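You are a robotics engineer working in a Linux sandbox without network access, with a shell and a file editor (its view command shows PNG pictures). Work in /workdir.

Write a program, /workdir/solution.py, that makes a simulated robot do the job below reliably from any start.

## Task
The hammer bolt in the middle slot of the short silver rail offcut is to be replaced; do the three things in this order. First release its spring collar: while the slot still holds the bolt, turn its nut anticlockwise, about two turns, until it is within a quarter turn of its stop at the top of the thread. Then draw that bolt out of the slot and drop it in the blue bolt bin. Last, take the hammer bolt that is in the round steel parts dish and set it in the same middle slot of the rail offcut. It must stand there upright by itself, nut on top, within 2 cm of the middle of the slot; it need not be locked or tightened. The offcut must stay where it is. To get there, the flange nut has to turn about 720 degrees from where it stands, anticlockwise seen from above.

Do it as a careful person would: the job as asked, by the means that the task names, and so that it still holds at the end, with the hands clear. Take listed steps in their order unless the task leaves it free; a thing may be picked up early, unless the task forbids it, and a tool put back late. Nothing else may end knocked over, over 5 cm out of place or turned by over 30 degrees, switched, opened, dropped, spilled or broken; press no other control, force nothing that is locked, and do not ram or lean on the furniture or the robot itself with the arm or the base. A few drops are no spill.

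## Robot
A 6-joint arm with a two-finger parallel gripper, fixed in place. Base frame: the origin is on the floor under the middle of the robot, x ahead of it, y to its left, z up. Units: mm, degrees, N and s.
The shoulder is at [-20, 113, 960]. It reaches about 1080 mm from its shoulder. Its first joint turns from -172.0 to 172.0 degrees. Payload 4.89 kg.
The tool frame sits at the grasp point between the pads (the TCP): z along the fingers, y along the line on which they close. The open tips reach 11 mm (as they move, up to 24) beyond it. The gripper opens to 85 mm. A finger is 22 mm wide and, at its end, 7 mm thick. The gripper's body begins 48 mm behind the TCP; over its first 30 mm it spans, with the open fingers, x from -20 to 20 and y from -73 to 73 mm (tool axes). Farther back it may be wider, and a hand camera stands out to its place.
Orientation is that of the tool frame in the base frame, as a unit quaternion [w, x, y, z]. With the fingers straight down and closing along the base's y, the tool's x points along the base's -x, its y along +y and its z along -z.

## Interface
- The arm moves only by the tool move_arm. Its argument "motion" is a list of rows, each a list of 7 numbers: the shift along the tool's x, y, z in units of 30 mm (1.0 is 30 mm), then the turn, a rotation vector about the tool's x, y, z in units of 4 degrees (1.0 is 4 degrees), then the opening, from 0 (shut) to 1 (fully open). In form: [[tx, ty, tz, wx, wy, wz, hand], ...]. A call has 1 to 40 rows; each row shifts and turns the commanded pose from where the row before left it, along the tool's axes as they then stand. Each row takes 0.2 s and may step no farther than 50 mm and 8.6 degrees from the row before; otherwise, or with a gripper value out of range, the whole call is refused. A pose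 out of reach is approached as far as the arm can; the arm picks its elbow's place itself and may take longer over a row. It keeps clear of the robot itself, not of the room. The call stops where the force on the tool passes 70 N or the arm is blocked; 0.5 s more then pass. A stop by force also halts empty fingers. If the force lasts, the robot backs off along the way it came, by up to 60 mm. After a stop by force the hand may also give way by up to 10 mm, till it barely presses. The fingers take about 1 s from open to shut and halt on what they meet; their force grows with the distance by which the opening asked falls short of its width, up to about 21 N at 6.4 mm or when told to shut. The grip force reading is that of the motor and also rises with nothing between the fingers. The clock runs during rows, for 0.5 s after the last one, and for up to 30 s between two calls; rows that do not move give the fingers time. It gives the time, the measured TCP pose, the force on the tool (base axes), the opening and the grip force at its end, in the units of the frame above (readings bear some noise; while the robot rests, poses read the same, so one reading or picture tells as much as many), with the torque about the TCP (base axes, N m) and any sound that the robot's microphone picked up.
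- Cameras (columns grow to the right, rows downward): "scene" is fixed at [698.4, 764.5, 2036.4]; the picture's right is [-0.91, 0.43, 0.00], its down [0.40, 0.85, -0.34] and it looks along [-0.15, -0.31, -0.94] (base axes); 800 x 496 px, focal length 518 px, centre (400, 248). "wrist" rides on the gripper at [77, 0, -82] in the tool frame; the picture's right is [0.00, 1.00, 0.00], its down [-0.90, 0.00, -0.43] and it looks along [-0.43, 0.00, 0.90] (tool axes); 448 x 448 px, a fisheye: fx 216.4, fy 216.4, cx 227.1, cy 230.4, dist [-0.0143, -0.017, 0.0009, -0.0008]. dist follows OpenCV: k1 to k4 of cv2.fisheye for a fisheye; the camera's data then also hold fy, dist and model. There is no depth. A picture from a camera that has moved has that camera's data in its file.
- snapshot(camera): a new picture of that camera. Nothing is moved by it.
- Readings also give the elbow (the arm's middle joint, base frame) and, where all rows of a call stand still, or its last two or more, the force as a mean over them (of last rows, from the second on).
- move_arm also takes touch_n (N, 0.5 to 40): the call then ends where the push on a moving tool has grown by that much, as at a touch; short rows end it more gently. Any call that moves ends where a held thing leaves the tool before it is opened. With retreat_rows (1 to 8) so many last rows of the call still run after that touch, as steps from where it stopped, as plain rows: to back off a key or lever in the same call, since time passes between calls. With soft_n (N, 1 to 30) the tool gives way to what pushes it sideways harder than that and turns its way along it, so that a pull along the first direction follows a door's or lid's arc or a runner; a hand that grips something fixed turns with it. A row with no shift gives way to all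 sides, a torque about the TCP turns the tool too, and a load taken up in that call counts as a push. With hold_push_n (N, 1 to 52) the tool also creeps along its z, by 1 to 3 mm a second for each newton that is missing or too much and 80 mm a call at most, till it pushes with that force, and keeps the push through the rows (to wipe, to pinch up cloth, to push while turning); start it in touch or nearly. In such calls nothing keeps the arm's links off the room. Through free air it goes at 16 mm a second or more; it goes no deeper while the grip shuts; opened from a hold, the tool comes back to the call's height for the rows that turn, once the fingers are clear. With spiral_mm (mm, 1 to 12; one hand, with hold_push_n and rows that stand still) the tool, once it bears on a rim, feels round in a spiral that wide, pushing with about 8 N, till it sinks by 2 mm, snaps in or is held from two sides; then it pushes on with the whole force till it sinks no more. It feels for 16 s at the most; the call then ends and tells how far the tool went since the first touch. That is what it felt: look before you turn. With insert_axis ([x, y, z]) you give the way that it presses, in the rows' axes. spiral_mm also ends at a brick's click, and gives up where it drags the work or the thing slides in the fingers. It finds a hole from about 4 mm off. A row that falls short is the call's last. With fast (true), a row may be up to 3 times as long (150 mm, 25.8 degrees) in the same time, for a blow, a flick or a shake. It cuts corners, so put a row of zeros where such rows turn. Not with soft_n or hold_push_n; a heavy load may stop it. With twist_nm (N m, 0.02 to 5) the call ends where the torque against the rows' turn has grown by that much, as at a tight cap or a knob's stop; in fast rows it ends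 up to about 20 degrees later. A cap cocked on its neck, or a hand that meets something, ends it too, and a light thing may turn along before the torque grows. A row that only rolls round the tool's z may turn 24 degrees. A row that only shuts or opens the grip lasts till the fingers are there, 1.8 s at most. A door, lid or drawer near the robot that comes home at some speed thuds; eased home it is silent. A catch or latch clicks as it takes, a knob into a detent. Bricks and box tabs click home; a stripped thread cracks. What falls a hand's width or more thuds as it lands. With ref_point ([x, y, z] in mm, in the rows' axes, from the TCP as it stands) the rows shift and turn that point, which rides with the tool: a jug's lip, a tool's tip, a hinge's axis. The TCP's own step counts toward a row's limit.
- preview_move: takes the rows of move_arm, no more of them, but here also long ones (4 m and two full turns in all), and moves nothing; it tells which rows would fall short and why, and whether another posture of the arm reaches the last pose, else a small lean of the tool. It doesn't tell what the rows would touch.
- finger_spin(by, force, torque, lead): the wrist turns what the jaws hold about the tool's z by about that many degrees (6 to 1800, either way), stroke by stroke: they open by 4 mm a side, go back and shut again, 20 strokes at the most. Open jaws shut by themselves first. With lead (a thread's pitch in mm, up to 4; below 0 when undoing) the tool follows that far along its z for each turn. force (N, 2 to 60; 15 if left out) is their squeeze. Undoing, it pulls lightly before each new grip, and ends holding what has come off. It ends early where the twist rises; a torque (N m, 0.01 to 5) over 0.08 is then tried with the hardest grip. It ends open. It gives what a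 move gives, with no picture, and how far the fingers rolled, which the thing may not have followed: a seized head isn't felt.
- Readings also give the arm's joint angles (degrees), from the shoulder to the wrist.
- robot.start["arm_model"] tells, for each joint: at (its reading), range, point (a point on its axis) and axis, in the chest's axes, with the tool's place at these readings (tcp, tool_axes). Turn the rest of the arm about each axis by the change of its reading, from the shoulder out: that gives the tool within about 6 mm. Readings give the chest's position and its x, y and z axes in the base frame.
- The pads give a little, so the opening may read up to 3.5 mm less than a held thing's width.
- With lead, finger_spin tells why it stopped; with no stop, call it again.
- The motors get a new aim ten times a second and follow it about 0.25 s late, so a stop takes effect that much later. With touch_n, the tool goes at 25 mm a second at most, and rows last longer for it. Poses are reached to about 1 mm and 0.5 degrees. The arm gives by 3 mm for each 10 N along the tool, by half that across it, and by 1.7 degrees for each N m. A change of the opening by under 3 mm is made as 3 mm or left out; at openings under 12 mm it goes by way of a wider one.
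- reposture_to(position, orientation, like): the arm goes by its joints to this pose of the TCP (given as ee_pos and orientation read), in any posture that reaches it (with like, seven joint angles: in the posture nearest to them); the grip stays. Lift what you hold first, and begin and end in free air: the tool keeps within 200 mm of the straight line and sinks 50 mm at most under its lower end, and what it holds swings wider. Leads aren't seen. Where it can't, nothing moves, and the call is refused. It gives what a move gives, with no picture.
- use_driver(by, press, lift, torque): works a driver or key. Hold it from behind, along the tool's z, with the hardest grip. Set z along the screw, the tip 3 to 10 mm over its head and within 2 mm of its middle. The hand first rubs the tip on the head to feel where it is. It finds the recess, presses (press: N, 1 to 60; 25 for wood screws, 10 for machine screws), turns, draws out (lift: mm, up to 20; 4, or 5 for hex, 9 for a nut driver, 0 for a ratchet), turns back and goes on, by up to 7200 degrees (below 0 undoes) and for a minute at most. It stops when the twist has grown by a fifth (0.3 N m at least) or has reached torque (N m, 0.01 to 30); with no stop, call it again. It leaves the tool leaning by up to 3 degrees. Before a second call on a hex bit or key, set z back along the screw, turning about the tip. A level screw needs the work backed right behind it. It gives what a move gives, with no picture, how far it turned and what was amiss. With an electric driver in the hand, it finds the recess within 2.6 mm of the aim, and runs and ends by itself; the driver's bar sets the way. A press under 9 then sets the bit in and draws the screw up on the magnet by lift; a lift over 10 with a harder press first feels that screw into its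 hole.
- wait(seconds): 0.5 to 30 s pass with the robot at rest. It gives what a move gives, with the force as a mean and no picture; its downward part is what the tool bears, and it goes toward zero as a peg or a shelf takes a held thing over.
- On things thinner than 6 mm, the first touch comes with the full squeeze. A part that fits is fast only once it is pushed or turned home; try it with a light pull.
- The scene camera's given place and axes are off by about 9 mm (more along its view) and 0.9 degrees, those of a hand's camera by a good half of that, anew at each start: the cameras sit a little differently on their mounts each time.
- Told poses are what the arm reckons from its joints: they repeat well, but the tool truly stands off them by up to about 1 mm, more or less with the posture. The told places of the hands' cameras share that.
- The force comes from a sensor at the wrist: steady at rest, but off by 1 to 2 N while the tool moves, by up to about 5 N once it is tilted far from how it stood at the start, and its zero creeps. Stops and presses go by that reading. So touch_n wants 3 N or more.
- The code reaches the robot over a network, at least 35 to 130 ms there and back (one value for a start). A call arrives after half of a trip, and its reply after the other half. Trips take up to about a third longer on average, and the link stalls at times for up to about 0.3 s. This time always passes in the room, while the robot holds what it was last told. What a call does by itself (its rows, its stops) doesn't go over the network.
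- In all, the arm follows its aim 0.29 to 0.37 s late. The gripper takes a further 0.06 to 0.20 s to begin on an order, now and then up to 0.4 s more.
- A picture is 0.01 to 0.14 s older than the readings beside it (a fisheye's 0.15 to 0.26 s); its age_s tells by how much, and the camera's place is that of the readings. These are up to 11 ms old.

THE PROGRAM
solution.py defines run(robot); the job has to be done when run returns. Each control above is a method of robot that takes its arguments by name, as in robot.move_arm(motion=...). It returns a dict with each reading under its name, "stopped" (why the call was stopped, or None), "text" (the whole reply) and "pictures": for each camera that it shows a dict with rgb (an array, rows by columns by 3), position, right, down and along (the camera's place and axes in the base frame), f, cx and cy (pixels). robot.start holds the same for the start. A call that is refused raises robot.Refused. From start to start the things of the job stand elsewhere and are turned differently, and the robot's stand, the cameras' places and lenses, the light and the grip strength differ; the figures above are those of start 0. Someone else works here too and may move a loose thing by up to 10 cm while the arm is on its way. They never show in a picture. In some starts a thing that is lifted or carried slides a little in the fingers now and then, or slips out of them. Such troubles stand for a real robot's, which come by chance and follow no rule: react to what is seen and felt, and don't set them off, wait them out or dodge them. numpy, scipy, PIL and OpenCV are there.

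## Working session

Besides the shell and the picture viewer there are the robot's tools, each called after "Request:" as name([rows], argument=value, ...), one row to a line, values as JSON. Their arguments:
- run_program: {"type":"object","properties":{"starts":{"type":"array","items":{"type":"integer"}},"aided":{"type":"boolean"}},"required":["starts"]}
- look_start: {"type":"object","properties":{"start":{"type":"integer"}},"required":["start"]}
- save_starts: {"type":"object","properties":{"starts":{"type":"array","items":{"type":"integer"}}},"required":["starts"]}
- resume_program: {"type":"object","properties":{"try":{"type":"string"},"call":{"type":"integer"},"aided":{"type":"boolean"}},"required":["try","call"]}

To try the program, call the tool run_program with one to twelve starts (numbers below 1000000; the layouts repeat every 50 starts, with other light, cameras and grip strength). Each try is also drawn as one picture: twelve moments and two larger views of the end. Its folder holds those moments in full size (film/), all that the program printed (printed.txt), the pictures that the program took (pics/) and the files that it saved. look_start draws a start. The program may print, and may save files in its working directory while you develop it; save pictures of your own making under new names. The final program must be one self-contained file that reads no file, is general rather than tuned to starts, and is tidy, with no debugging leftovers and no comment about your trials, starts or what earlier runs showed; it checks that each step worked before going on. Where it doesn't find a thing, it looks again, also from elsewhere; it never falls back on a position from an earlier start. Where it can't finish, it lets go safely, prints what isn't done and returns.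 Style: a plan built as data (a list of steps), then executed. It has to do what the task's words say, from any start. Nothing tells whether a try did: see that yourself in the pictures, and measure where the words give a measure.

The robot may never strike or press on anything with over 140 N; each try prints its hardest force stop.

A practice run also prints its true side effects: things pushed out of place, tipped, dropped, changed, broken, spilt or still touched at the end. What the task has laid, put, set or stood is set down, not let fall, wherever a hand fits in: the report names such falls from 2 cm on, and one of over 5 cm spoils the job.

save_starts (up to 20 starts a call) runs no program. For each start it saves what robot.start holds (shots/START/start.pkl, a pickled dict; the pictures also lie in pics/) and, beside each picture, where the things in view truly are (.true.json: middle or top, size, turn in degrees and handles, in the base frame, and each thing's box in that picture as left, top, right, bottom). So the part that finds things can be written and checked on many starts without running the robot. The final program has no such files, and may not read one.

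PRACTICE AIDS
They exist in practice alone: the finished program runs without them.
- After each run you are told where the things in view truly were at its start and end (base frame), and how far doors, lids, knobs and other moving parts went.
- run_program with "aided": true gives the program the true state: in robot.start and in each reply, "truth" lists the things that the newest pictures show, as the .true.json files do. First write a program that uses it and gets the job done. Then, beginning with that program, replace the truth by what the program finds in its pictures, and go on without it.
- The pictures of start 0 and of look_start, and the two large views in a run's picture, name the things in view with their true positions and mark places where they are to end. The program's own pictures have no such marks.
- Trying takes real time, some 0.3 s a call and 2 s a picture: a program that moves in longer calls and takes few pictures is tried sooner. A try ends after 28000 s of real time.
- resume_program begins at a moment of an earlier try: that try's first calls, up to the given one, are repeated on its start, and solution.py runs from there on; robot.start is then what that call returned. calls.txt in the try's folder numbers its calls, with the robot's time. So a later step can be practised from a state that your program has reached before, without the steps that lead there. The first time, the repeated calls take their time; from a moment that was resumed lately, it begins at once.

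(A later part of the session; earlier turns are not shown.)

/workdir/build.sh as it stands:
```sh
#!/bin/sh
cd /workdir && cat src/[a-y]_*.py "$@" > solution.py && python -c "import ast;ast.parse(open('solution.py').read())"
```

```bash
cd /workdir && cat src/g_job.py
```

```text
# ---------------------------------------------------------------- the job

class Job(Workplace):
    """The actions of the job and the checks that go with them."""

    def __init__(self, robot):
        super().__init__(robot)
        self.old_bolt = None
        self.turned = 0.0       # how far its nut has been turned
        self.stop_felt = False
        self.held = None        # the bolt that is carried, in the tool's axes
        self.gripped_for_slot = False
        self.left_at = None     # where the bolt being worked on was last

    @property
    def offcut(self):
        return self.seen[OFFCUT.name]

    # ---- handling a bolt

    def holds_bolt(self):
        return self.held is not None and self.arm.opening == 0 and self.arm.width > 6

    def check_hold(self):
        if not self.holds_bolt():
            raise Trouble("the bolt slipped out of the fingers")

    def descend(self, place, axes=None):
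        if self.feel(place, axes, step=4.0, touch_n=6):
            raise Trouble("the hand met something on its way down")

    def grip_flange(self, bolt, place, axes):
        """Lowers the open fingers to this pose from just above it and shuts them on the bolt's flange."""
        self.left_at = bolt.flange
        self.arm.opening = WORK_OPENING
        self.travel(place + UP * 40, axes)
        self.descend(place)
        if abs(self.arm.open_to(0.0) - FLANGE_WIDTH) > 3:
            raise Trouble("the fingers missed the bolt's flange")

    def pick_up(self, bolt, place, axes):
        """Grips a bolt and lifts it. Where it catches, tries again shifted across the slot and twisted."""
        self.grip_flange(bolt, place, axes)
        for side, twist in SHAKES:
            start = place + side * self.offcut.axes[:, 1]
            self.go(start, turn(UP * twist) @ axes)
            if not self.feel(start + UP * 28, step=3.0, touch_n=10):
                self.held, self.gripped_for_slot = bolt.in_tool_axes(place, axes), False
                self.check_hold()
                return
        raise Trouble("the bolt doesn't come free")

    def flange_grips(self, bolt):
        """The ways to grip a bolt by its flange as it rests, the most upright first."""
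        if bolt.upright:
            azimuths, under = self.arm.outward(bolt.flange) + np.array([0, 40, -40, 80, -80, 120, -120]), FREE_SHANK
        else:
            azimuths, under = bearing(bolt.axes[:, 2]) + np.array([0, 180]), 10.0
        grips = (flange_grip(bolt.flange, azimuth, lean, under)
                 for lean in sorted(range(-30, 41, 2), key=abs) for azimuth in azimuths)
        return (grip for grip in grips if self.fits(*grip))

    def take(self, bolt):
        self.pick_up(bolt, *choose(self.flange_grips(bolt), "the hand doesn't get at the bolt"))

    def pose_for(self, bolt):
        """The tool's pose that brings the held bolt into this pose."""
        axes = bolt.axes @ self.held.axes.T
        return bolt.flange - axes @ self.held.flange, axes

    def set_down(self, bolts):
        """Lowers the held bolt into the first of these poses that the hand can do. Returns that pose."""
        bolt = choose((bolt for bolt in bolts if self.fits(*self.pose_for(bolt))),
                      "there is no room to set the bolt down")
        place, axes = self.pose_for(bolt)
        self.travel(place + UP * 40, axes)
        self.check_hold()
        self.go(place + UP * 18)
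        if not self.feel(place - UP * 8, step=1.5, touch_n=5):
            raise Trouble("the bolt doesn't touch down")
        self.let_go()
        return bolt

    def let_go(self):
        """Opens the fingers round a bolt that has touched down, and rises clear of it."""
        arm = self.arm
        self.go(arm.aim + UP * 0.7)
        arm.open_to(WORK_OPENING)
        self.left_at, self.held, self.lean = arm.place + arm.axes @ self.held.flange, None, 0.0
        self.go(arm.aim + UP * 40, arm.within_reach(arm.aim + UP * 40, arm.aim_axes), step=10.0)

    def bare_spots(self):
        """Points on the offcut's top with no hole near them, the nearest to the robot first."""
        spots = [self.offcut.place + self.offcut.axes @ [x, y, 0] for x in (-75, 75) for y in (-25, 25)]
        return sorted(spots, key=lambda spot: np.linalg.norm(spot - self.arm.column))

    def parking_poses(self, tilt):
        """Poses in which a bolt can rest on the offcut's top."""
        return [resting(spot + (10 if tilt else 0) * heading(yaw), yaw, tilt) for spot in self.bare_spots()
                for yaw in self.arm.outward(spot) + np.array([110, -110, 70, -70, 0, 180])]

    # ---- getting ready

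    def survey_bench(self):
        camera = self.camera(self.robot.start, "scene", None)
        for kind in KINDS:
            for pose in self.spot(camera, kind, self.arm.column, REACH)[:1]:
                self.seen[kind.name] = pose

    def feel_offcut_height(self):
        """Touches the offcut's bare top lightly, which fixes the height of everything else."""
        arm = self.arm
        self.find(OFFCUT)
        place = at_height(self.bare_spots()[0], self.bench + OFFCUT.height + FINGERTIP + 35)
        arm.opening = 0.0
        self.travel(place)
        if not self.feel(place - UP * 65, touch_n=4):
            raise Trouble("the offcut's top wasn't felt")
        self.bench = lowest_fingertip(arm.place, arm.axes) - OFFCUT.height
        self.go(arm.aim + UP * 60)

    def measure_offcut(self):
        """Views the offcut from all round, for its pose, its bolt and the wrist camera's true mount."""
        arm, top = self.arm, self.bench + OFFCUT.height
        arm.opening = arm.FULL_OPENING
        for aside in (0, 25, -25):
            self.mount, views = None, []
            centre = (self.find(OFFCUT) if aside else self.offcut).place
            for side, rise in ((0, 150), (-115, 82), (0, 82), (115, 82)):
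                place = at_height(centre, top + rise)
                self.travel(place, arm.within_reach(place, fingers_down(arm.outward(place) + side + aside)))
                camera = self.look()
                views += [(camera, pose) for pose in self.spot(camera, OFFCUT, centre, 40)[:1]]
            if len(views) < 4:
                continue
            match, self.mount, self.seen[OFFCUT.name] = calibrate(views, top)
            cameras = [camera.remount(self.mount) for camera, _ in views[1:]]
            sunk = SEAT_DEPTH + PITCH * NUT_TRAVEL / 360
            bolt_match, bolt = search_bolt(cameras, resting(self.offcut.place - UP * sunk, self.offcut.yaw),
                                           grid(12, 0.5))
            if match > GOOD_MATCH and bolt_match > 0.7 * BOLT_MATCH:
                self.old_bolt, self.left_at = bolt, bolt.flange
                return
        raise Trouble("the offcut and its bolt couldn't be measured")

    def knows_old_bolt(self):
        return self.old_bolt is not None

    # ---- the old bolt

    def least_lean(self, point, azimuths):
        """The least lean with which the fingertips get to this point and 30 mm above it."""
        for lean in range(0, 42, 2):
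            if all(self.arm.reaches(*grip_pose(point + UP * 30, azimuth, lean, FINGERTIP)) for azimuth in azimuths):
                return lean
        raise Trouble("the old bolt is out of reach")

    def release_collar(self):
        """Turns the nut by its flats, stroke by stroke, until its stop is felt."""
        arm, flange = self.arm, self.old_bolt.flange
        outward = arm.outward(flange)
        lean = self.least_lean(flange + UP * 5, (outward - 30, outward + 30))
        first, last = (outward - 30, outward + 30) if lean else (outward - 60, outward + 60)
        flats, stops, misgrips = self.offcut.yaw + self.turned, 0, 0
        arm.opening = 36.0
        while self.turned < 1.4 * NUT_TRAVEL and misgrips < 6:
            azimuth = first + (flats - first + 5) % 60 - 5
            tips = flange + UP * (3.2 + 9 * np.tan(np.radians(lean)) + PITCH * self.turned / 360)
            place, axes = grip_pose(tips, azimuth, lean, FINGERTIP)
            if arm.aim[2] > place[2] + 10:
                self.travel(place + UP * 28, axes)
                self.descend(place)
            else:
                self.go(place, axes)
            width = arm.open_to(0.0)
            if width < FLATS_WIDTH - 3.5:
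                raise Trouble("the fingers missed the nut")
            if width > FLATS_WIDTH + 1.0:
                flats, misgrips = flats + 17, misgrips + 1
                flange = flange + UP * (width > FLANGE_WIDTH - 3)
                arm.open_to(36.0)
                continue
            stopped = arm.swivel(flange, last - azimuth, PITCH * (last - azimuth) / 360, twist_nm=0.12)
            stroke = wrap(split(arm.axes)[0] - azimuth)
            arm.open_to(36.0)
            flats, self.turned = azimuth + stroke, self.turned + stroke
            stops = (stops + 1 if stroke < 25 else 1) if stopped else 0
            if stops >= (1 if abs(self.turned - NUT_TRAVEL) < 45 else 2):
                self.old_bolt = self.old_bolt._replace(flange=flange + UP * PITCH * self.turned / 360)
                self.stop_felt = True
                return
        raise Trouble("the nut's stop wasn't felt")

    def nut_at_stop(self):
        return self.stop_felt

    def draw_out_old_bolt(self):
        self.take(self.old_bolt)

    def drop_pose(self, pose):
        """A pose inside the bin, near its middle and as low down as the hand safely gets."""
        arm, choices = self.arm, []
        for offset in itertools.product((-30, 0, 20, 50), (-20, 0, 20), [0]):
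            for height in range(60, 200, 5):
                place = at_height(pose.place + pose.axes @ offset, self.bench + height)
                axes = arm.within_reach(place + UP * 40, fingers_down(arm.outward(place)))
                if self.clearance(place, axes, WORK_OPENING) > 10:
                    choices.append((height + 0.2 * np.linalg.norm(np.subtract(offset, (20, 0, 0))), place, axes))
                    break
        return choose(sorted(choices, key=lambda choice: choice[0]), "the hand doesn't get into the bin")[1:]

    def drop_in_bin(self):
        arm = self.arm
        for _ in range(2):
            pose = self.find(BIN)
            place, axes = self.drop_pose(pose)
            above = at_height(place, self.bench + TRAVEL_HEIGHT)
            self.travel(above, arm.within_reach(above, axes))
            if self.spot(self.look(), BIN, pose.place, 25):
                break
        self.check_hold()
        self.descend(place, axes)
        self.let_go()
        self.go(above, arm.within_reach(above, axes))

    def bolt_in_bin(self):
        """Looks for a patch of steel, the size of a bolt, against the bin's blue floor."""
        if self.holds_bolt():
            return False
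        arm, pose = self.arm, self.find(BIN)
        floor = plan_view(at_height(pose.place, self.bench + 15), 140, 2.0)
        above = at_height(pose.place, self.bench + TRAVEL_HEIGHT)
        arm.opening = arm.FULL_OPENING
        for side in (0, 120, -120):
            self.travel(above, arm.within_reach(above, fingers_down(arm.outward(above) + side)))
            camera = self.look()
            rays = camera.place - floor
            at_rim = floor + rays * (pose.place - floor)[..., 2:] / rays[..., 2:]
            in_view = camera.shows(floor) & (BIN.beside(pose, floor) < -8) & (BIN.beside(pose, at_rim) < -4)
            pixels = camera.project(floor)
            steel = sample(camera.warmth, pixels) > BLUE[1]
            sharp = sample(np.hypot(*np.gradient(camera.tones.mean(-1))), pixels) > FAINT_EDGE
            if cv2.blur((in_view & steel & sharp).astype(np.float32), (12, 12)).max() > 0.4:
                return True
        return False

    # ---- the new bolt

    def find_dish(self):
        self.left_at = at_height(self.find(DISH).place, self.bench + DISH.floor)

    def take_new_bolt(self):
        bolt = self.inspect([resting(self.left_at)], 45)
        if bolt is None:
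            raise Trouble("no bolt stands in the dish")
        self.take_for_slot(bolt)

    def slot_grips(self, bolt):
        """The grips on a standing bolt that reach the slot, those that show its head best first."""
        arm, slot, grips = self.arm, self.offcut.place + UP * (FLANGE_HEIGHT + 20), []
        for lean, twist, half_turn in itertools.product(range(0, 41, 4), range(-40, 41, 5), (0, 180)):
            azimuth = bearing(bolt.axes[:, 0]) - twist + half_turn
            roll = abs(wrap(azimuth - arm.outward(bolt.flange)))
            grips.append((0.5 * abs(lean - VIEWING_LEAN) + abs(twist) + 0.05 * roll, azimuth, lean, twist))
        for _, azimuth, lean, twist in sorted(grips):
            at_slot = arm.outward(slot) + wrap(self.offcut.yaw - twist - arm.outward(slot), 180)
            if (self.fits(*flange_grip(bolt.flange, azimuth, lean), margin=4)
                    and all(arm.reaches(*flange_grip(slot, at_slot + more, lean)) for more in (-8, 8))):
                yield azimuth, lean, twist

    def take_for_slot(self, bolt):
        azimuth, self.lean, twist = choose(self.slot_grips(bolt), "no grip on the new bolt reaches the slot")
        self.pick_up(Bolt(bolt.flange, turn(UP * (azimuth + twist))), *flange_grip(bolt.flange, azimuth, self.lean))
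        self.gripped_for_slot = True

    def holds_new_bolt(self):
        return self.holds_bolt() and self.gripped_for_slot

    def pose_over_slot(self, shift, twist=0.0):
        """The tool's pose with the held bolt upright, its head along the slot, its foot shifted from there."""
        poses = [self.pose_for(resting(self.offcut.place + shift, self.offcut.yaw + twist + half_turn))
                 for half_turn in (0, 180)]
        return min(poses, key=lambda pose: abs(wrap(split(pose[1])[0] - self.arm.outward(self.offcut.place))))

    def follow_offcut(self):
        """Looks whether the offcut still stands as it was measured, and takes its new pose if not."""
        before = self.offcut
        now = self.find(OFFCUT)
        unmoved = np.linalg.norm(now.place - before.place) < 3 and abs(wrap(now.yaw - before.yaw, 180)) < 1.5
        self.seen[OFFCUT.name] = before if unmoved else now._replace(place=at_height(now.place, before.place[2]))

    def measure_held(self):
        """Sees how the bolt sits in the fingers now, against two different backgrounds."""
        arm, offcut, cameras = self.arm, self.offcut, []
        across = offcut.axes[:, 1] * np.sign(offcut.axes[:, 1] @ (arm.column - offcut.place))
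        for side in (90, 28):
            place, axes = self.pose_over_slot(side * across + UP * 50)
            self.travel(place, arm.within_reach(place, axes))
            self.check_hold()
            cameras.append(self.look().in_tool_axes())
        match, held = find_held_bolt(cameras, self.held)
        if match < BOLT_MATCH:
            raise Trouble("the bolt can't be made out in the fingers")
        self.held = held

    def sits_badly(self):
        """Whether the held bolt's flange is about to slide off the pads, or its head lies crosswise."""
        return self.held.flange[2] > FINGERTIP - 3 or abs(self.held.axes[1, 0]) > 0.8

    def peck(self, near, far):
        """Lowers the bolt at the slot until it touches. Returns how far its foot got under the rail's top."""
        arm = self.arm
        place, axes = self.pose_over_slot(0.0, np.degrees((far - near) / HEAD_LENGTH))
        place = place + axes @ self.held.axes[:, 1] * (near + far) / 2
        self.go(at_height(place, min(arm.aim[2], place[2] + 25)), axes)
        if not self.feel(place - UP * (SEAT_DEPTH + 8), step=1.5, touch_n=4):
            raise Trouble("the bolt meets nothing at the slot")
        return self.offcut.place[2] - (arm.place + arm.axes @ self.held.foot)[2]

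    def set_in_slot(self):
        """Lowers the head into the slot; where it lands on the edge, lifts and tries a little aside."""
        self.follow_offcut()
        for count in (5, 9, 15, 27):
            self.measure_held()
            if self.sits_badly():
                self.take_for_slot(self.set_down(self.parking_poses(0.0)))
                self.measure_held()
            for near, far in PECKS[:count]:
                depth = self.peck(near, far)
                if depth > 0.4 * SEAT_DEPTH:
                    self.let_go()
                    return
                self.go(self.arm.aim + UP * (SEAT_DEPTH + 3), step=7.0)
                if depth < -2:      # it touched early, so it has slid in the fingers
                    break
        raise Trouble("the head doesn't find its way into the slot")

    def new_bolt_seated(self):
        if self.holds_bolt():
            return False
        seat = self.offcut.place - UP * SEAT_DEPTH
        bolt = self.inspect([resting(seat + UP * rise) for rise in np.linspace(0, SEAT_DEPTH, 6)], 20)
        return bolt is not None and bolt.foot[2] < seat[2] + 4 and np.linalg.norm(bolt.foot - seat) < 15

    # ---- a bolt that has slipped out

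    def find_stray(self, is_other):
        """Searches where the bolt was last, then wherever the bench has changed."""
        def places():
            yield self.left_at
            yield from self.changes(self.left_at)[:6]

        for place in places():
            if self.within(BIN, place) or np.linalg.norm((place - self.arm.column)[:2]) > REACH - 150:
                continue
            ground = at_height(place, self.surface(place))
            tipped = [resting(ground, yaw, tilt).twisted(twist) for yaw in range(0, 360, 12)
                      for tilt, twist in ((HALF_TILT, 0), (LYING_TILT, 30), (LYING_TILT, 120))]
            bolt = self.inspect([resting(ground), resting(ground - UP * SEAT_DEPTH), *tipped], 60)
            if bolt is not None and not is_other(bolt):
                self.left_at = bolt.flange
                ground = at_height(bolt.flange, self.surface(bolt.flange))
                return bolt if bolt.upright else resting(ground, bearing(bolt.axes[:, 2]), bolt.tilt)
        raise Trouble("the bolt that slipped out is nowhere to be seen")

    def pull_from_wall(self, bolt):
        """Pinches a bolt along the wall that it rests by, and slides it to where there is more room."""
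        arm, opening = self.arm, 66.0
        middle = at_height(bolt.flange - 9 * bolt.axes[:, 2], bolt.flange[2])
        pinches = [flange_grip(middle, arm.outward(middle) + roll, lean, 10)
                   for roll in range(-135, 136, 5) for lean in (-18, -8, 0, 12)]
        place, axes = choose(sorted((pinch for pinch in pinches if self.fits(*pinch, opening)),
                                    key=lambda pinch: -self.clearance(*pinch, opening)),
                             "the hand doesn't get at the bolt")
        shifts = [shift for shift in grid(70, 10)
                  if all(self.fits(place + share * shift, axes, opening) for share in (0.25, 0.5, 0.75, 1))]
        shift = max(shifts, key=lambda shift: self.room(middle + shift) - 0.2 * np.linalg.norm(shift))
        arm.opening = opening
        self.travel(place + UP * 40, axes)
        self.descend(place)
        arm.open_to(0.0)
        self.feel(place + shift + UP, step=5.0, touch_n=6)
        arm.open_to(opening)
        self.left_at = middle + arm.place - place
        self.go(arm.aim + UP * 40)

    def reach_stray(self, is_other=lambda bolt: False):
        """Finds the bolt, and moves it first if the hand doesn't get at it."""
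        bolt = self.find_stray(is_other)
        if any(self.flange_grips(bolt)):
            return bolt
        self.pull_from_wall(bolt)
        return self.find_stray(is_other)

    def regrip_aslant(self):
        """Lays a bolt that is held on its side on the offcut, and takes it again from over its nut."""
        def aslant(bolt):
            place, axes = grip_pose(bolt.flange, bearing(bolt.axes[:, 2]), -LYING_TILT / 2, FINGERTIP - 9)
            return place + 5.5 * axes[:, 0], axes

        bolt = self.set_down(bolt for bolt in self.parking_poses(LYING_TILT) if self.fits(*aslant(bolt)))
        self.pick_up(bolt, *aslant(bolt))

    def retrieve_old_bolt(self):
        if not self.holds_bolt():
            self.take(self.reach_stray(lambda bolt: bolt.upright and self.within(DISH, bolt.foot)))

    def retrieve_new_bolt(self):
        """Gets the bolt back in hand; if it can't be taken for the slot as it rests, stands it on the offcut."""
        if self.holds_new_bolt():
            return
        if not self.holds_bolt():
            bolt = self.reach_stray()
            if bolt.upright and any(self.slot_grips(bolt)):
                self.take_for_slot(bolt)
                return
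            self.take(bolt)
        if self.held.axes[2, 2] > -0.5:     # its stud is over 60 degrees off the line of the fingers
            self.regrip_aslant()
        self.set_down(self.parking_poses(0.0))
        bolt = self.reach_stray()
        if not bolt.upright:
            raise Trouble("the bolt fell over again")
        self.take_for_slot(bolt)

    # ---- getting clear

    def back_off(self):
        """After trouble: opens the fingers unless they carry a bolt, and rises."""
        arm = self.arm
        arm.open_to(arm.opening)    # gives emptied fingers the time to shut
        if not self.holds_bolt():
            self.left_at = self.left_at if self.held is None else arm.place
            self.held, self.lean = None, 0.0
            arm.open_to(WORK_OPENING)
        above = at_height(arm.aim, max(arm.aim[2], self.bench + TRAVEL_HEIGHT))
        self.go(above, arm.within_reach(above, arm.aim_axes))

    def put_aside(self):
        """Sets a bolt that is still held down on the offcut's top."""
        if self.holds_bolt():
            self.set_down(self.parking_poses(0.0) + self.parking_poses(LYING_TILT))

    def clear_hand(self):
        self.hover(at_height(self.arm.aim, self.bench + 300))

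    def hand_is_clear(self):
        return self.arm.place[2] > self.bench + TRAVEL_HEIGHT
```

```bash
cd /workdir && cat src/h_plan.py dev.py; tail -45 runs/026_start63/calls.txt | cut -c1-220 | head -5; grep -n "" runs/026_start63/calls.txt | sed -n 50,90p | cut -c1-250; ls runs/026_start63 runs/026_start63/pics
```

```text
# ---------------------------------------------------------------- the plan

class Step(NamedTuple):
    name: str
    actions: list
    check: Callable
    retry: list = None      # the actions of further attempts, where they differ
    vital: bool = True      # whether the later steps depend on it


PLAN = [
    Step("find and measure the offcut and its bolt",
         [Job.survey_bench, Job.feel_offcut_height, Job.measure_offcut], Job.knows_old_bolt),
    Step("release the spring collar",
         [Job.release_collar], Job.nut_at_stop, retry=[Job.measure_offcut, Job.release_collar]),
    Step("draw the old bolt out of the slot",
         [Job.draw_out_old_bolt], Job.holds_bolt, retry=[Job.retrieve_old_bolt]),
    Step("drop the old bolt in the bin",
         [Job.drop_in_bin], Job.bolt_in_bin, retry=[Job.retrieve_old_bolt, Job.drop_in_bin], vital=False),
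    Step("take the new bolt from the dish",
         [Job.find_dish, Job.take_new_bolt], Job.holds_new_bolt, retry=[Job.find_dish, Job.retrieve_new_bolt]),
    Step("set the new bolt in the middle slot",
         [Job.set_in_slot], Job.new_bolt_seated, retry=[Job.retrieve_new_bolt, Job.set_in_slot]),
    Step("take the hand clear",
         [Job.clear_hand], Job.hand_is_clear),
]
RETRIES = 3


def attempt(job, actions, then=()):
    """Runs the actions and returns what the last one gives; after trouble, runs the others instead."""
    try:
        return [action(job) for action in actions][-1]
    except (Trouble, job.robot.Refused) as trouble:
        print(f"Trouble: {trouble}.")
        for action in then:
            attempt(job, [action])
        return None


def carry_out(job, step):
    """Returns whether the step's check bears out that it is done."""
    for actions in [step.actions] + [step.retry or step.actions] * RETRIES:
        attempt(job, actions, then=[Job.back_off])
        if attempt(job, [step.check], then=[Job.back_off]):
            return True
    return False


def run(robot):
    job, undone = Job(robot), []
    for index, step in enumerate(PLAN):
        if not carry_out(job, step):
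            attempt(job, [Job.put_aside, Job.clear_hand], then=[Job.back_off])
            if step.vital or job.holds_bolt():
                undone += PLAN[index:]
                break
            undone.append(step)
    print("Not done: " + "; ".join(step.name for step in undone) + "." if undone else "The bolt is replaced.")
import pickle
class Trace:
    def __init__(s,r):
        s.r=r; s.start=r.start; s.Refused=r.Refused; s.f=open('trace.txt','w'); s.n=0; s.log=[]; s.tag=''; s.state={k:v for k,v in r.start.items() if k!='pictures'}; s.truth=r.start.get('truth')
    def note(s,*a): print('#',*a,file=s.f,flush=True)
    def dump(s): pickle.dump(s.log,open('log.pkl','wb'))
    def __getattr__(s,name):
        def call(**k):
            r=getattr(s.r,name)(**k); s.n+=1
            kk={a:b for a,b in k.items() if a!='motion'}
            if 'motion' in k:
                m=np.array(k['motion']); kk['n']=len(m); kk['sum']=(m.sum(0)[:6]*[30,30,30,4,4,4]).round(1).tolist(); kk['h']=round(float(m[-1,6])*85)
            if 'ee_pos' in r:
                s.state={a:b for a,b in r.items() if a!='pictures'}
                az,sw=split(Rotation.from_quat(np.roll(r['orientation'],-1)).as_matrix())
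                known={'stopped','text','t','ee_pos','orientation','ft_force','moment','gripper_width','finger_force','joint angles','elbow',"joints allow a turn about the tool's z of",'chest position','chest axes','truth','pictures','mean force'}
                print(s.n,*kk.values(),'> t',r['t'],r['ee_pos'],'az',round(az,1),'tilt',round(np.linalg.norm(sw),1),'F',r['ft_force'],'Mz',r['moment'][2],'w',r['gripper_width'],r['finger_force'],'j6',r['joint angles'][-1],(r['stopped'] or '')[:50],{a:b for a,b in r.items() if a not in known} or '',file=s.f,flush=True)
            elif name=='snapshot':
                s.truth=r.get('truth')
                s.log.append(dict(tag=s.tag,n=s.n,cam=k['camera'],pic=r['pictures'][k['camera']],state=s.state,truth=s.truth))
                print(s.n,'snap',len(s.log)-1,k['camera'],s.tag,file=s.f,flush=True)
            else: print(s.n,name,kk,r['text'][:200],file=s.f,flush=True)
            return r
        return call
_run=run
def run(robot):
    r=Trace(robot);J=[]
    init=Job.__init__
    def init2(self,robot): init(self,robot);J.append(self)
    Job.__init__=init2
    def tagged(name,f):
        def g(self,*a,**k):
            old=r.tag;r.tag=name
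            if name not in('peck',): r.note('>',name)
            try: res=f(self,*a,**k)
            finally: r.tag=old
            if name=='peck': r.note('peck',a,round(res,1));r.pecks.append(round(float(res),1))
            if name=='inspect': r.note('inspect',a[0][0].flange.round(),res and (res.flange.round(1),res.tilt,round(bearing(res.axes[:,0 if res.upright else 2]))))
            if name=='changes': r.note('changes',a[0].round(),res[:8].round().tolist())
            if name=='measure_held':
                tp,ta=self.arm.place,self.arm.axes;h=self.held;r.note('held',h.flange.round(1),'twist',round(wrap(bearing(ta@h.axes[:,0])-split(ta)[0],180),1),'lean',self.lean)
                r.pecks.append(f"[z{h.flange[2]:.0f} tw{wrap(bearing(ta@h.axes[:,0])-split(ta)[0],180):.0f} L{self.lean}]")
            return res
        return g
    r.pecks=[]
    for name in ('measure_held','peck','follow_offcut','take_for_slot','find','set_down','find_stray','take','regrip_aslant','pull_from_wall','inspect','changes','pick_up'):
        if hasattr(Job,name): setattr(Job,name,tagged(name,getattr(Job,name)))
    for i,s in enumerate(PLAN): PLAN[i]=s._replace(actions=[tagged(a.__name__,a) for a in s.actions],check=tagged(s.check.__name__,s.check),retry=s.retry and [tagged(a.__name__,a) for a in s.retry])
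    if 'prepare' in globals(): prepare(r,J)
    r.log.append(dict(tag='start',cam='scene',pic=robot.start['pictures']['scene'],state=r.state,truth=r.truth));r.log.append(dict(tag='start',cam='wrist',pic=robot.start['pictures']['wrist'],state=r.state,truth=r.truth))
    try: _run(r)
    except Exception:
        import traceback; print(traceback.format_exc()[-400:])
    j=J[0]
    print('turned',round(j.turned),*r.pecks,'calls',r.n,'t',r.state['t'])
    r.log.append(dict(tag='meta',mount=j.mount,bench=j.bench,seen={k:(p.place,p.yaw) for k,p in j.seen.items()},cam=None,truth=None))
    r.dump()
95 198.3 s snapshot
96 204.6 s move_arm
97 205.4 s move_arm
98 206.9 s move_arm
99 211.4 s move_arm
50:50 127.1 s move_arm
51:51 128.3 s move_arm
52:52 132.2 s move_arm
53:53 133.3 s move_arm
54:54 133.3 s snapshot
55:55 135.9 s move_arm
56:56 135.9 s snapshot
57:57 139.5 s move_arm
58:58 139.6 s snapshot
59:59 141.6 s move_arm
60:60 141.7 s snapshot
61:61 145.3 s move_arm
62:62 145.4 s snapshot
63:63 149.5 s move_arm
64:64 150.4 s move_arm
65:65 151.7 s move_arm
66:66 153.2 s move_arm
67:67 153.2 s snapshot
68:68 156.8 s move_arm
69:69 156.8 s snapshot
70:70 159.0 s move_arm
71:71 159.0 s snapshot
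72:72 162.6 s move_arm
73:73 162.6 s snapshot
74:74 166.9 s move_arm
75:75 167.8 s move_arm
76:76 169.0 s move_arm
77:77 170.5 s move_arm
78:78 170.6 s snapshot
79:79 174.2 s move_arm
80:80 174.2 s snapshot
81:81 176.3 s move_arm
82:82 176.4 s snapshot
83:83 179.8 s move_arm
84:84 179.9 s snapshot
85:85 184.2 s move_arm
86:86 185.1 s move_arm
87:87 186.6 s move_arm
88:88 188.1 s move_arm
89:89 188.1 s snapshot
90:90 191.9 s move_arm
runs/026_start63:
calls.txt
film
film.png
pics
printed.txt
solution.py

runs/026_start63/pics:
000_scene.json
000_scene.png
000_wrist.json
000_wrist.png
003_wrist.json
003_wrist.png
011_wrist.json
011_wrist.png
014_wrist.json
014_wrist.png
016_wrist.json
016_wrist.png
019_wrist.json
019_wrist.png
074_wrist.json
074_wrist.png
077_wrist.json
077_wrist.png
079_wrist.json
079_wrist.png
081_wrist.json
081_wrist.png
084_wrist.json
084_wrist.png
090_wrist.json
090_wrist.png
092_wrist.json
092_wrist.png
094_wrist.json
094_wrist.png
097_wrist.json
097_wrist.png
102_wrist.json
102_wrist.png
105_wrist.json
105_wrist.png
107_wrist.json
107_wrist.png
109_wrist.json
109_wrist.png
115_wrist.json
115_wrist.png
117_wrist.json
117_wrist.png
120_wrist.json
120_wrist.png
122_wrist.json
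122_wrist.png
138_wrist.json
138_wrist.png
141_wrist.json
141_wrist.png
143_wrist.json
143_wrist.png
145_wrist.json
145_wrist.png
154_wrist.json
154_wrist.png
157_wrist.json
157_wrist.png
159_wrist.json
159_wrist.png
167_wrist.json
167_wrist.png
169_wrist.json
169_wrist.png
171_wrist.json
171_wrist.png
```

```bash
cd /workdir && tail -50 runs/026_start75/calls.txt | cut -c1-250; ls runs/026_start75/pics
```

```text
38 115.3 s move_arm
39 119.8 s move_arm
40 121.1 s move_arm
41 123.7 s move_arm
42 124.8 s move_arm
43 125.9 s move_arm
44 128.6 s move_arm
45 130.2 s move_arm
46 131.3 s move_arm
47 134.0 s move_arm
48 135.3 s move_arm
49 139.7 s move_arm
50 140.8 s move_arm
51 140.8 s snapshot
52 144.4 s move_arm
53 144.4 s snapshot
54 150.7 s move_arm
55 151.8 s move_arm
56 153.1 s move_arm
57 154.8 s move_arm
58 156.2 s move_arm
59 157.7 s move_arm
60 157.8 s snapshot
61 160.8 s move_arm
62 160.9 s snapshot
63 164.1 s move_arm
64 165.0 s move_arm
65 165.9 s move_arm
66 166.8 s move_arm
67 168.3 s move_arm
68 169.4 s move_arm
69 170.4 s move_arm
70 171.3 s move_arm
71 172.2 s move_arm
72 173.2 s move_arm
73 174.1 s move_arm
74 175.2 s move_arm
75 176.1 s move_arm
76 177.1 s move_arm
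77 178.0 s move_arm
78 178.9 s move_arm
79 179.8 s move_arm
80 180.9 s move_arm
81 181.8 s move_arm
82 182.8 s move_arm
83 183.7 s move_arm
84 184.6 s move_arm
85 185.5 s move_arm
86 186.7 s move_arm
87 188.2 s move_arm
000_scene.json
000_scene.png
000_wrist.json
000_wrist.png
003_wrist.json
003_wrist.png
009_wrist.json
009_wrist.png
012_wrist.json
012_wrist.png
015_wrist.json
015_wrist.png
018_wrist.json
018_wrist.png
071_wrist.json
071_wrist.png
073_wrist.json
073_wrist.png
081_wrist.json
081_wrist.png
084_wrist.json
084_wrist.png
```

```bash
cd /workdir && cp solution.py fallback_v4.py && rm -rf src_v4 && cp -r src src_v4 && ./build.sh dev.py && wc -l solution.py
```

```text
1419 solution.py
```

Request:
run_program(starts=[63,75], aided=true)

```text
start 63: the program ran to its end; ended at 284 s after 135 calls; force stops 0; side effects: none; picture: runs/027_start63/film.png
truly, at the start (base frame, mm): flange nut middle [456.0, 617.0, 975.0], turned to 720.0 degrees (shut 0.0, open 3703.0); hammer bolt middle [456.0, 617.0, 965.0], turned -7.0 degrees; bolt bin middle [988.0, 400.0, 912.0], turned -155.0 degrees; hammer bolt middle [470.0, 390.0, 890.0], turned 0.0 degrees; rail offcut middle [456.0, 617.0, 900.0], turned -7.0 degrees
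truly, at the end (base frame, mm): flange nut middle [1026.0, 436.0, 866.0], turned to 0.0 degrees (shut 0.0, open 3703.0); hammer bolt middle [1016.0, 428.0, 869.0], turned -50.0 degrees; bolt bin middle [986.0, 399.0, 912.0], turned -155.0 degrees; hammer bolt middle [455.0, 616.0, 965.0], turned -7.0 degrees; rail offcut middle [456.0, 617.0, 900.0], turned -7.0 degrees; flange nut middle [455.0, 616.0, 979.0], turned to 0.0 degrees (shut 0.0, open 3703.0); sprung washer middle [455.0, 616.0, 953.0], slid to -0.0 (shut 0.0, open 18.0); steel parts dish middle [470.0, 390.0, 871.0], turned 0.0 degrees; marker pen middle [790.0, 680.0, 859.0], turned 25.0 degrees
truly, parts that move: flange nut turns from 0 (shut) to 3703 (open) degrees: 720 at the start, 0 to 720 on the way, 0 at the end; flange nut turns from 0 (shut) to 3703 (open) degrees: 720 at the start, 720 to 720 on the way, 720 at the end; sprung washer slides from 0 (shut) to 18 (open) mm: -0 at the start, -0 to -0 on the way, -0 at the end; flange nut turns from 0 (shut) to 3703 (open) degrees: 0 at the start, 0 to 0 on the way, -0 at the end; flange nut turns from 0 (shut) to 3703 (open) degrees: 606.1 at the start, 606 to 606.1 on the way, 606 at the end; flange nut turns from 0 (shut) to 3703 (open) degrees: 606 at the start, 606 to 606 on the way, 606 at the end; flange nut turns from 0 (shut) to 3703 (open) degrees: 489.1 at the start, 489.1 to 489.1 on the way, 489.1 at the end; flange nut turns from 0 (shut) to 3703 (open) degrees: 368.9 at the start, 368.8 to 368.9 on the way, 368.8 at the end
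Trouble: the hand met something on its way down.
The bolt is replaced.
turned 725 [z11 tw-0 L20] 1.5 1.5 1.6 1.4 1.7 [z10 tw-0 L20] 11.4 calls 135 t 284.1

start 75: the program ran to its end; ended at 186 s after 88 calls; force stops 0; side effects: none; picture: runs/027_start75/film.png
truly, at the start (base frame, mm): flange nut middle [777.0, -204.0, 975.0], turned to 720.0 degrees (shut 0.0, open 3703.0); bolt bin middle [368.0, -576.0, 912.0], turned -2.0 degrees; hammer bolt middle [390.0, -170.0, 890.0], turned -90.0 degrees; rail offcut middle [777.0, -204.0, 900.0], turned 26.0 degrees; flange nut middle [390.0, -170.0, 904.0], turned to 0.0 degrees (shut 0.0, open 3703.0); sprung washer middle [390.0, -170.0, 878.0], slid to -0.0 (shut 0.0, open 18.0); steel parts dish middle [390.0, -170.0, 871.0], turned -90.0 degrees; sprung washer middle [777.0, -204.0, 953.0], slid to -0.0 (shut 0.0, open 18.0)
truly, at the end (base frame, mm): flange nut middle [371.0, -556.0, 894.0], turned to 0.0 degrees (shut 0.0, open 3703.0); bolt bin middle [368.0, -576.0, 912.0], turned -2.0 degrees; hammer bolt middle [390.0, -170.0, 890.0], turned -90.0 degrees; rail offcut middle [777.0, -204.0, 900.0], turned 26.0 degrees; flange nut middle [390.0, -170.0, 904.0], turned to 0.0 degrees (shut 0.0, open 3703.0); sprung washer middle [390.0, -170.0, 878.0], slid to -0.0 (shut 0.0, open 18.0); steel parts dish middle [390.0, -170.0, 871.0], turned -90.0 degrees
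truly, parts that move: flange nut turns from 0 (shut) to 3703 (open) degrees: 720 at the start, 720 to 720 on the way, 720 at the end; flange nut turns from 0 (shut) to 3703 (open) degrees: 0 at the start, 0 to 0 on the way, 0 at the end; sprung washer slides from 0 (shut) to 18 (open) mm: -0 at the start, -0 to -0 on the way, -0 at the end; flange nut turns from 0 (shut) to 3703 (open) degrees: 655.4 at the start, 535.7 to 655.4 on the way, 535.7 at the end; flange nut turns from 0 (shut) to 3703 (open) degrees: 415.4 at the start, 415.4 to 415.4 on the way, 415.4 at the end; flange nut turns from 0 (shut) to 3703 (open) degrees: 295.8 at the start, 175.8 to 295.8 on the way, 175.8 at the end; flange nut turns from 0 (shut) to 3703 (open) degrees: 56 at the start, -0 to 56 on the way, 0 at the end; flange nut turns from 0 (shut) to 3703 (open) degrees: 0 at the start, 0 to 0 on the way, 0 at the end
Trouble: the arm can't reach a pose.
Trouble: the arm can't reach a pose.
Trouble: the arm can't reach a pose.
Trouble: the arm can't reach a pose.
Not done: take the new bolt from the dish; set the new bolt in the middle slot; take the hand clear.
turned 727 calls 88 t 185.9
```

```bash
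cd /workdir && grep -n -A32 "> drop_in_bin" runs/027_start63/trace.txt | head -60 | cut -c1-260; echo; tail -42 runs/027_start75/trace.txt | head -24 | cut -c1-330
```

```text
61:# > drop_in_bin
62-# > find
63-50 3 [0.0, 0.0, -45.2, 0.0, 0.0, 0.0] 0 > t 127.8 [456.5, 615.9, 1054.3] az 46.7 tilt 0.3 F [1.2, 0.1, -1.3] Mz -0.02 w 25.2 22.7 j6 0.1  
64-51 16 [-214.4, -455.9, -34.8, 4.5, -15.1, 33.4] 0 > t 131.7 [875.1, 329.3, 1134.7] az 13.3 tilt 15.8 F [0.4, 0.2, -1.0] Mz 0.0 w 25.2 22.4 j6 -0.1  
65-52 snap 7 wrist find
66-53 2 [-0.6, -4.4, 0.2, 0.1, 0.0, 0.3] 0 > t 133.8 [876.5, 325.8, 1134.6] az 12.9 tilt 16.0 F [0.0, 0.4, -0.6] Mz -0.01 w 25.2 22.7 j6 0.1  
67-54 snap 8 wrist find
68-55 4 [-28.4, 26.0, 92.7, -0.5, -4.0, -1.6] 0 > t 137.5 [923.9, 363.2, 1054.7] az 14.3 tilt 19.7 F [0.3, 0.2, -0.1] Mz -0.01 w 25.2 22.7 j6 0.3  
69-56 snap 9 wrist drop_in_bin
70-# > find
71-57 4 [26.4, -26.2, -93.4, 0.5, 4.0, 1.6] 0 > t 139.7 [877.1, 324.5, 1135.3] az 12.8 tilt 16.0 F [0.8, 0.1, -1.3] Mz 0.0 w 25.2 22.2 j6 0.2  
72-58 snap 10 wrist find
73-59 4 [-28.0, 25.7, 92.5, -0.5, -4.0, -1.5] 0 > t 143.4 [924.3, 362.2, 1054.4] az 14.3 tilt 19.6 F [-0.2, 0.1, -0.7] Mz 0.0 w 25.2 22.7 j6 0.2  
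74-60 snap 11 wrist drop_in_bin
75-61 6 28 [32.3, -0.0, 105.1, 0.0, 6.0, 0.0] 0 > t 147.6 [923.8, 362.3, 1009.5] az 14.2 tilt 17.4 F [0.9, 0.2, -0.8] Mz 0.01 w 25.2 22.2 j6 0.3 stopped in row 14: the force on the tool changed b {'stopped in row 14': "the force on the tool changed by as much 
76-62 1 [0.0, 0.0, 0.0, 0.0, 0.0, 0.0] 0 > t 148.4 [923.7, 362.5, 1009.5] az 14.2 tilt 17.4 F [-0.3, 0.0, -0.6] Mz 0.0 w 25.2 22.6 j6 0.3  
77-63 3 [-13.9, 0.1, -43.0, -0.0, -2.0, -0.0] 0 > t 149.7 [923.8, 362.5, 1054.5] az 14.3 tilt 19.1 F [0.8, -0.2, -0.7] Mz 0.0 w 25.2 22.8 j6 0.3  
78-# > bolt_in_bin
79-# > retrieve_old_bolt
80:# > drop_in_bin
81-# > find
82-64 4 [25.7, -25.2, -92.8, 0.6, 3.4, 1.2] 0 > t 151.2 [878.6, 325.4, 1134.8] az 13.2 tilt 15.8 F [-0.1, 0.1, -0.6] Mz -0.02 w 25.2 22.9 j6 -0.3  
83-65 snap 12 wrist find
84-66 4 [-27.0, 26.5, 92.2, -0.5, -4.0, -1.6] 0 > t 154.4 [924.3, 363.5, 1053.9] az 14.7 tilt 19.7 F [0.3, -0.6, -0.6] Mz 0.03 w 25.2 22.8 j6 -0.2  
85-67 snap 13 wrist drop_in_bin
86-# > find
87-68 4 [25.1, -25.9, -92.9, 0.5, 4.0, 1.6] 0 > t 156.6 [878.4, 325.5, 1134.5] az 13.1 tilt 15.8 F [0.1, 0.3, -0.7] Mz -0.01 w 25.2 23.3 j6 -0.1  
88-69 snap 14 wrist find
89-70 2 [0.6, 3.7, -0.2, -0.1, -0.0, -0.2] 0 > t 159.0 [877.2, 329.0, 1134.7] az 13.1 tilt 15.8 F [0.7, -0.4, -1.2] Mz 0.03 w 25.2 23.1 j6 0.1  
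90-71 snap 15 wrist find
91-72 5 [-68.4, 34.0, 113.7, -0.9, -16.0, -1.9] 0 > t 162.8 [971.7, 387.0, 1054.0] az 15.5 tilt 31.7 F [0.1, 0.2, -0.8] Mz 0.0 w 25.2 23.2 j6 -0.4  
92-73 snap 16 wrist drop_in_bin
93-74 6 22 [43.8, -0.0, 72.8, 0.0, 2.0, 0.0] 0 > t 168.7 [972.1, 387.3, 969.5] az 15.6 tilt 29.9 F [0.0, 1.5, -0.1] Mz -0.09 w 25.2 22.9 j6 -0.3  
94-75 2 [-0.4, 0.0, -0.6, 0.0, 0.0, 0.0] 0 > t 169.8 [972.0, 387.1, 970.3] az 15.6 tilt 29.9 F [0.2, 0.5, -0.5] Mz -0.01 w 25.2 22.8 j6 -0.3  
95-76 1 [0.0, 0.0, 0.0, 0.0, 0.0, 0.0] 46 > t 171.2 [972.0, 387.1, 970.2] az 15.6 tilt 29.9 F [0.2, 0.7, 0.9] Mz -0.03 w 46.4 0.1 j6 -0.3  
96-77 5 [-20.0, 0.0, -34.6, 0.0, 0.0, 0.0] 46 > t 172.9 [971.4, 387.2, 1010.5] az 15.6 tilt 29.9 F [0.3, -0.2, 0.6] Mz 0.01 w 46.4 0.0 j6 -0.3  
97-78 3 [-22.5, 0.0, -38.2, -0.0, -2.0, 0.0] 46 > t 174.2 [971.6, 387.1, 1054.9] az 15.6 tilt 31.5 F [0.3, -0.1, 0.8] Mz 0.0 w 46.4 0.1 j6 -0.4  
98-# > bolt_in_bin
99-# > find
100-79 5 [60.7, -32.6, -118.4, 0.8, 16.0, 1.9] 46 > t 175.9 [877.2, 329.1, 1135.4] az 13.4 tilt 15.9 F [0.0, -0.4, 0.2] Mz 0.01 w 46.0 0.0 j6 -0.2  
101-80 snap 17 wrist find
102-81 6 [-83.9, 18.3, 126.4, -0.5, -22.0, -1.0] 85 > t 179.4 [997.7, 377.8, 1054.7] az 14.4 tilt 37.7 F [0.0, 0.2, 0.6] Mz -0.02 w 85.2 0.1 j6 -0.1  
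103-82 snap 18 wrist bolt_in_bin
104-# > find_dish
105-# > find
106-83 16 [427.5, 176.5, -190.6, -4.5, 37.6, -13.5] 85 > t 183.4 [489.4, 376.9, 1080.9] az 28.1 tilt 0.1 F [0.6, 0.0, 1.0] Mz 0.02 w 85.2 0.1 j6 -0.3  
107-84 snap 19 wrist find
108-# > take_new_bolt
109-# > inspect
110-85 12 [40.6, 23.5, 116.5, 9.3, -16.8, 57.9] 70 > t 187.2 [464.5, 393.1, 958.0] az -29.7 tilt 20.1 F [0.6, -0.2, -0.3] Mz 0.02 w 70.0 0.1 j6 66.9  
111-86 2 [1.5, 1.8, 1.3, 0.0, 0.0, 0.0] 70 > t 188.3 [464.9, 395.1, 956.3] az -29.7 tilt 20.1 F [0.9, -0.2, -0.6] Mz 0.01 w 70.0 0.1 j6 67.0  
112-87 snap 20 wrist inspect

# > find
60 4 [-18.9, -6.7, -80.0, 0.0, 0.0, 0.6] 46 > t 155.4 [369.6, -576.4, 1133.7] az -74.3 tilt 0.2 F [0.7, -0.3, -0.2] Mz 0.0 w 46.2 0.1 j6 0.7  
61 snap 9 wrist find
62 4 [0.2, 0.0, 80.0, 0.0, 0.0, -0.0] 85 > t 158.5 [369.7, -575.9, 1053.6] az -74.3 tilt 0.0 F [0.8, -0.1, 0.6] Mz 0.03 w 85.1 0.1 j6 0.7  
63 snap 10 wrist bolt_in_bin
# > find_dish
# > find
64 17 [193.8, -463.6, -25.0, 0.0, 0.0, 72.5] 85 > t 161.7 [88.7, -334.3, 1071.6] az -124.3 tilt 0.1 F [0.6, -0.6, 0.1] Mz 0.01 w 85.1 0.0 j6 15.5  {'out of reach, approached as far as the arm can': "row 12 (row 12: the arm would meet the robot's body; short by 32.0 mm and 4.0 degrees)"}
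65 6 [-11.3, -165.5, -8.5, 0.0, -0.1, 21.8] 85 > t 162.7 [88.7, -334.4, 1071.7] az -124.3 tilt 0.2 F [0.5, -0.6, -0.1] Mz 0.01 w 85.1 0.1 j6 15.6  {'out of reach, approached as far as the arm can': "row 1 (row 1: the arm would meet the robot's body; short by 33.0 mm and 4.0 degrees)"}
66 6 [-11.2, -165.5, -8.2, -0.1, -0.1, 21.8] 85 > t 163.6 [88.7, -334.4, 1071.7] az -124.3 tilt 0.2 F [0.9, -0.7, -0.1] Mz 0.01 w 85.1 0.1 j6 15.6  {'out of reach, approached as far as the arm can': "row 1 (row 1: the arm would meet the robot's body; short by 33.0 mm and 4.0 degrees)"}
67 1 [0.0, 0.0, 0.0, 0.0, 0.0, 0.0] 85 > t 164.5 [88.7, -334.4, 1071.7] az -124.3 tilt 0.2 F [0.4, -0.7, 0.2] Mz 0.01 w 85.1 0.0 j6 15.6  
68 1 [0.0, 0.0, 0.0, 0.0, 0.0, 0.0] 46 > t 166.0 [88.7, -334.4, 1071.7] az -124.3 tilt 0.2 F [0.6, -0.5, 0.1] Mz 0.01 w 46.2 0.1 j6 15.6  
69 2 [0.0, 0.0, 0.0, 0.0, 0.0, 0.0] 46 > t 167.1 [88.7, -334.4, 1071.7] az -124.3 tilt 0.2 F [0.8, -0.7, -0.2] Mz 0.01 w 46.2 0.1 j6 15.6  
# > holds_new_bolt
# > find_dish
# > find
70 6 [-11.2, -165.5, -8.2, -0.1, -0.1, 21.8] 46 > t 168.1 [88.7, -334.4, 1071.7] az -124.3 tilt 0.2 F [0.8, -0.9, 0.0] Mz 0.02 w 46.2 0.0 j6 15.6  {'out of reach, approached as far as the arm can': "row 1 (row 1: the arm would meet the robot's body; short by 33.0 mm and 4.0 degrees)"}
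71 6 [-11.2, -165.5, -8.2, -0.1, -0.1, 21.8] 46 > t 169.0 [88.7, -334.4, 1071.7] az -124.3 tilt 0.2 F [0.8, -0.5, 0.0] Mz 0.02 w 46.2 0.0 j6 15.6  {'out of reach, approached as far as the arm can': "row 1 (row 1: the arm would meet the robot's body; short by 33.0 mm and 4.0 degrees)"}
72 6 [-11.2, -165.5, -8.2, -0.1, -0.1, 21.8] 46 > t 169.9 [88.7, -334.4, 1071.7] az -124.3 tilt 0.2 F [0.6, -0.6, -0.1] Mz 0.01 w 46.2 0.1 j6 15.6  {'out of reach, approached as far as the arm can': "row 1 (row 1: the arm would meet the robot's body; short by 33.0 mm and 4.0 degrees)"}
73 1 [0.0, 0.0, 0.0, 0.0, 0.0, 0.0] 46 > t 170.8 [88.7, -334.4, 1071.7] az -124.3 tilt 0.2 F [0.6, -0.9, -0.1] Mz 0.01 w 46.2 0.0 j6 15.6  
74 1 [0.0, 0.0, 0.0, 0.0, 0.0, 0.0] 46 > t 171.7 [88.7, -334.4, 1071.7] az -124.3 tilt 0.2 F [0.5, -0.6, 0.0] Mz 0.02 w 46.2 0.1 j6 15.6  
75 2 [0.0, 0.0, 0.0, 0.0, 0.0, 0.0] 46 > t 172.9 [88.7, -334.4, 1071.7] az -124.3 tilt 0.2 F [0.6, -0.6, 0.0] Mz 0.02 w 46.2 0.2 j6 15.6  
# > holds_new_bolt
# > find_dish
```

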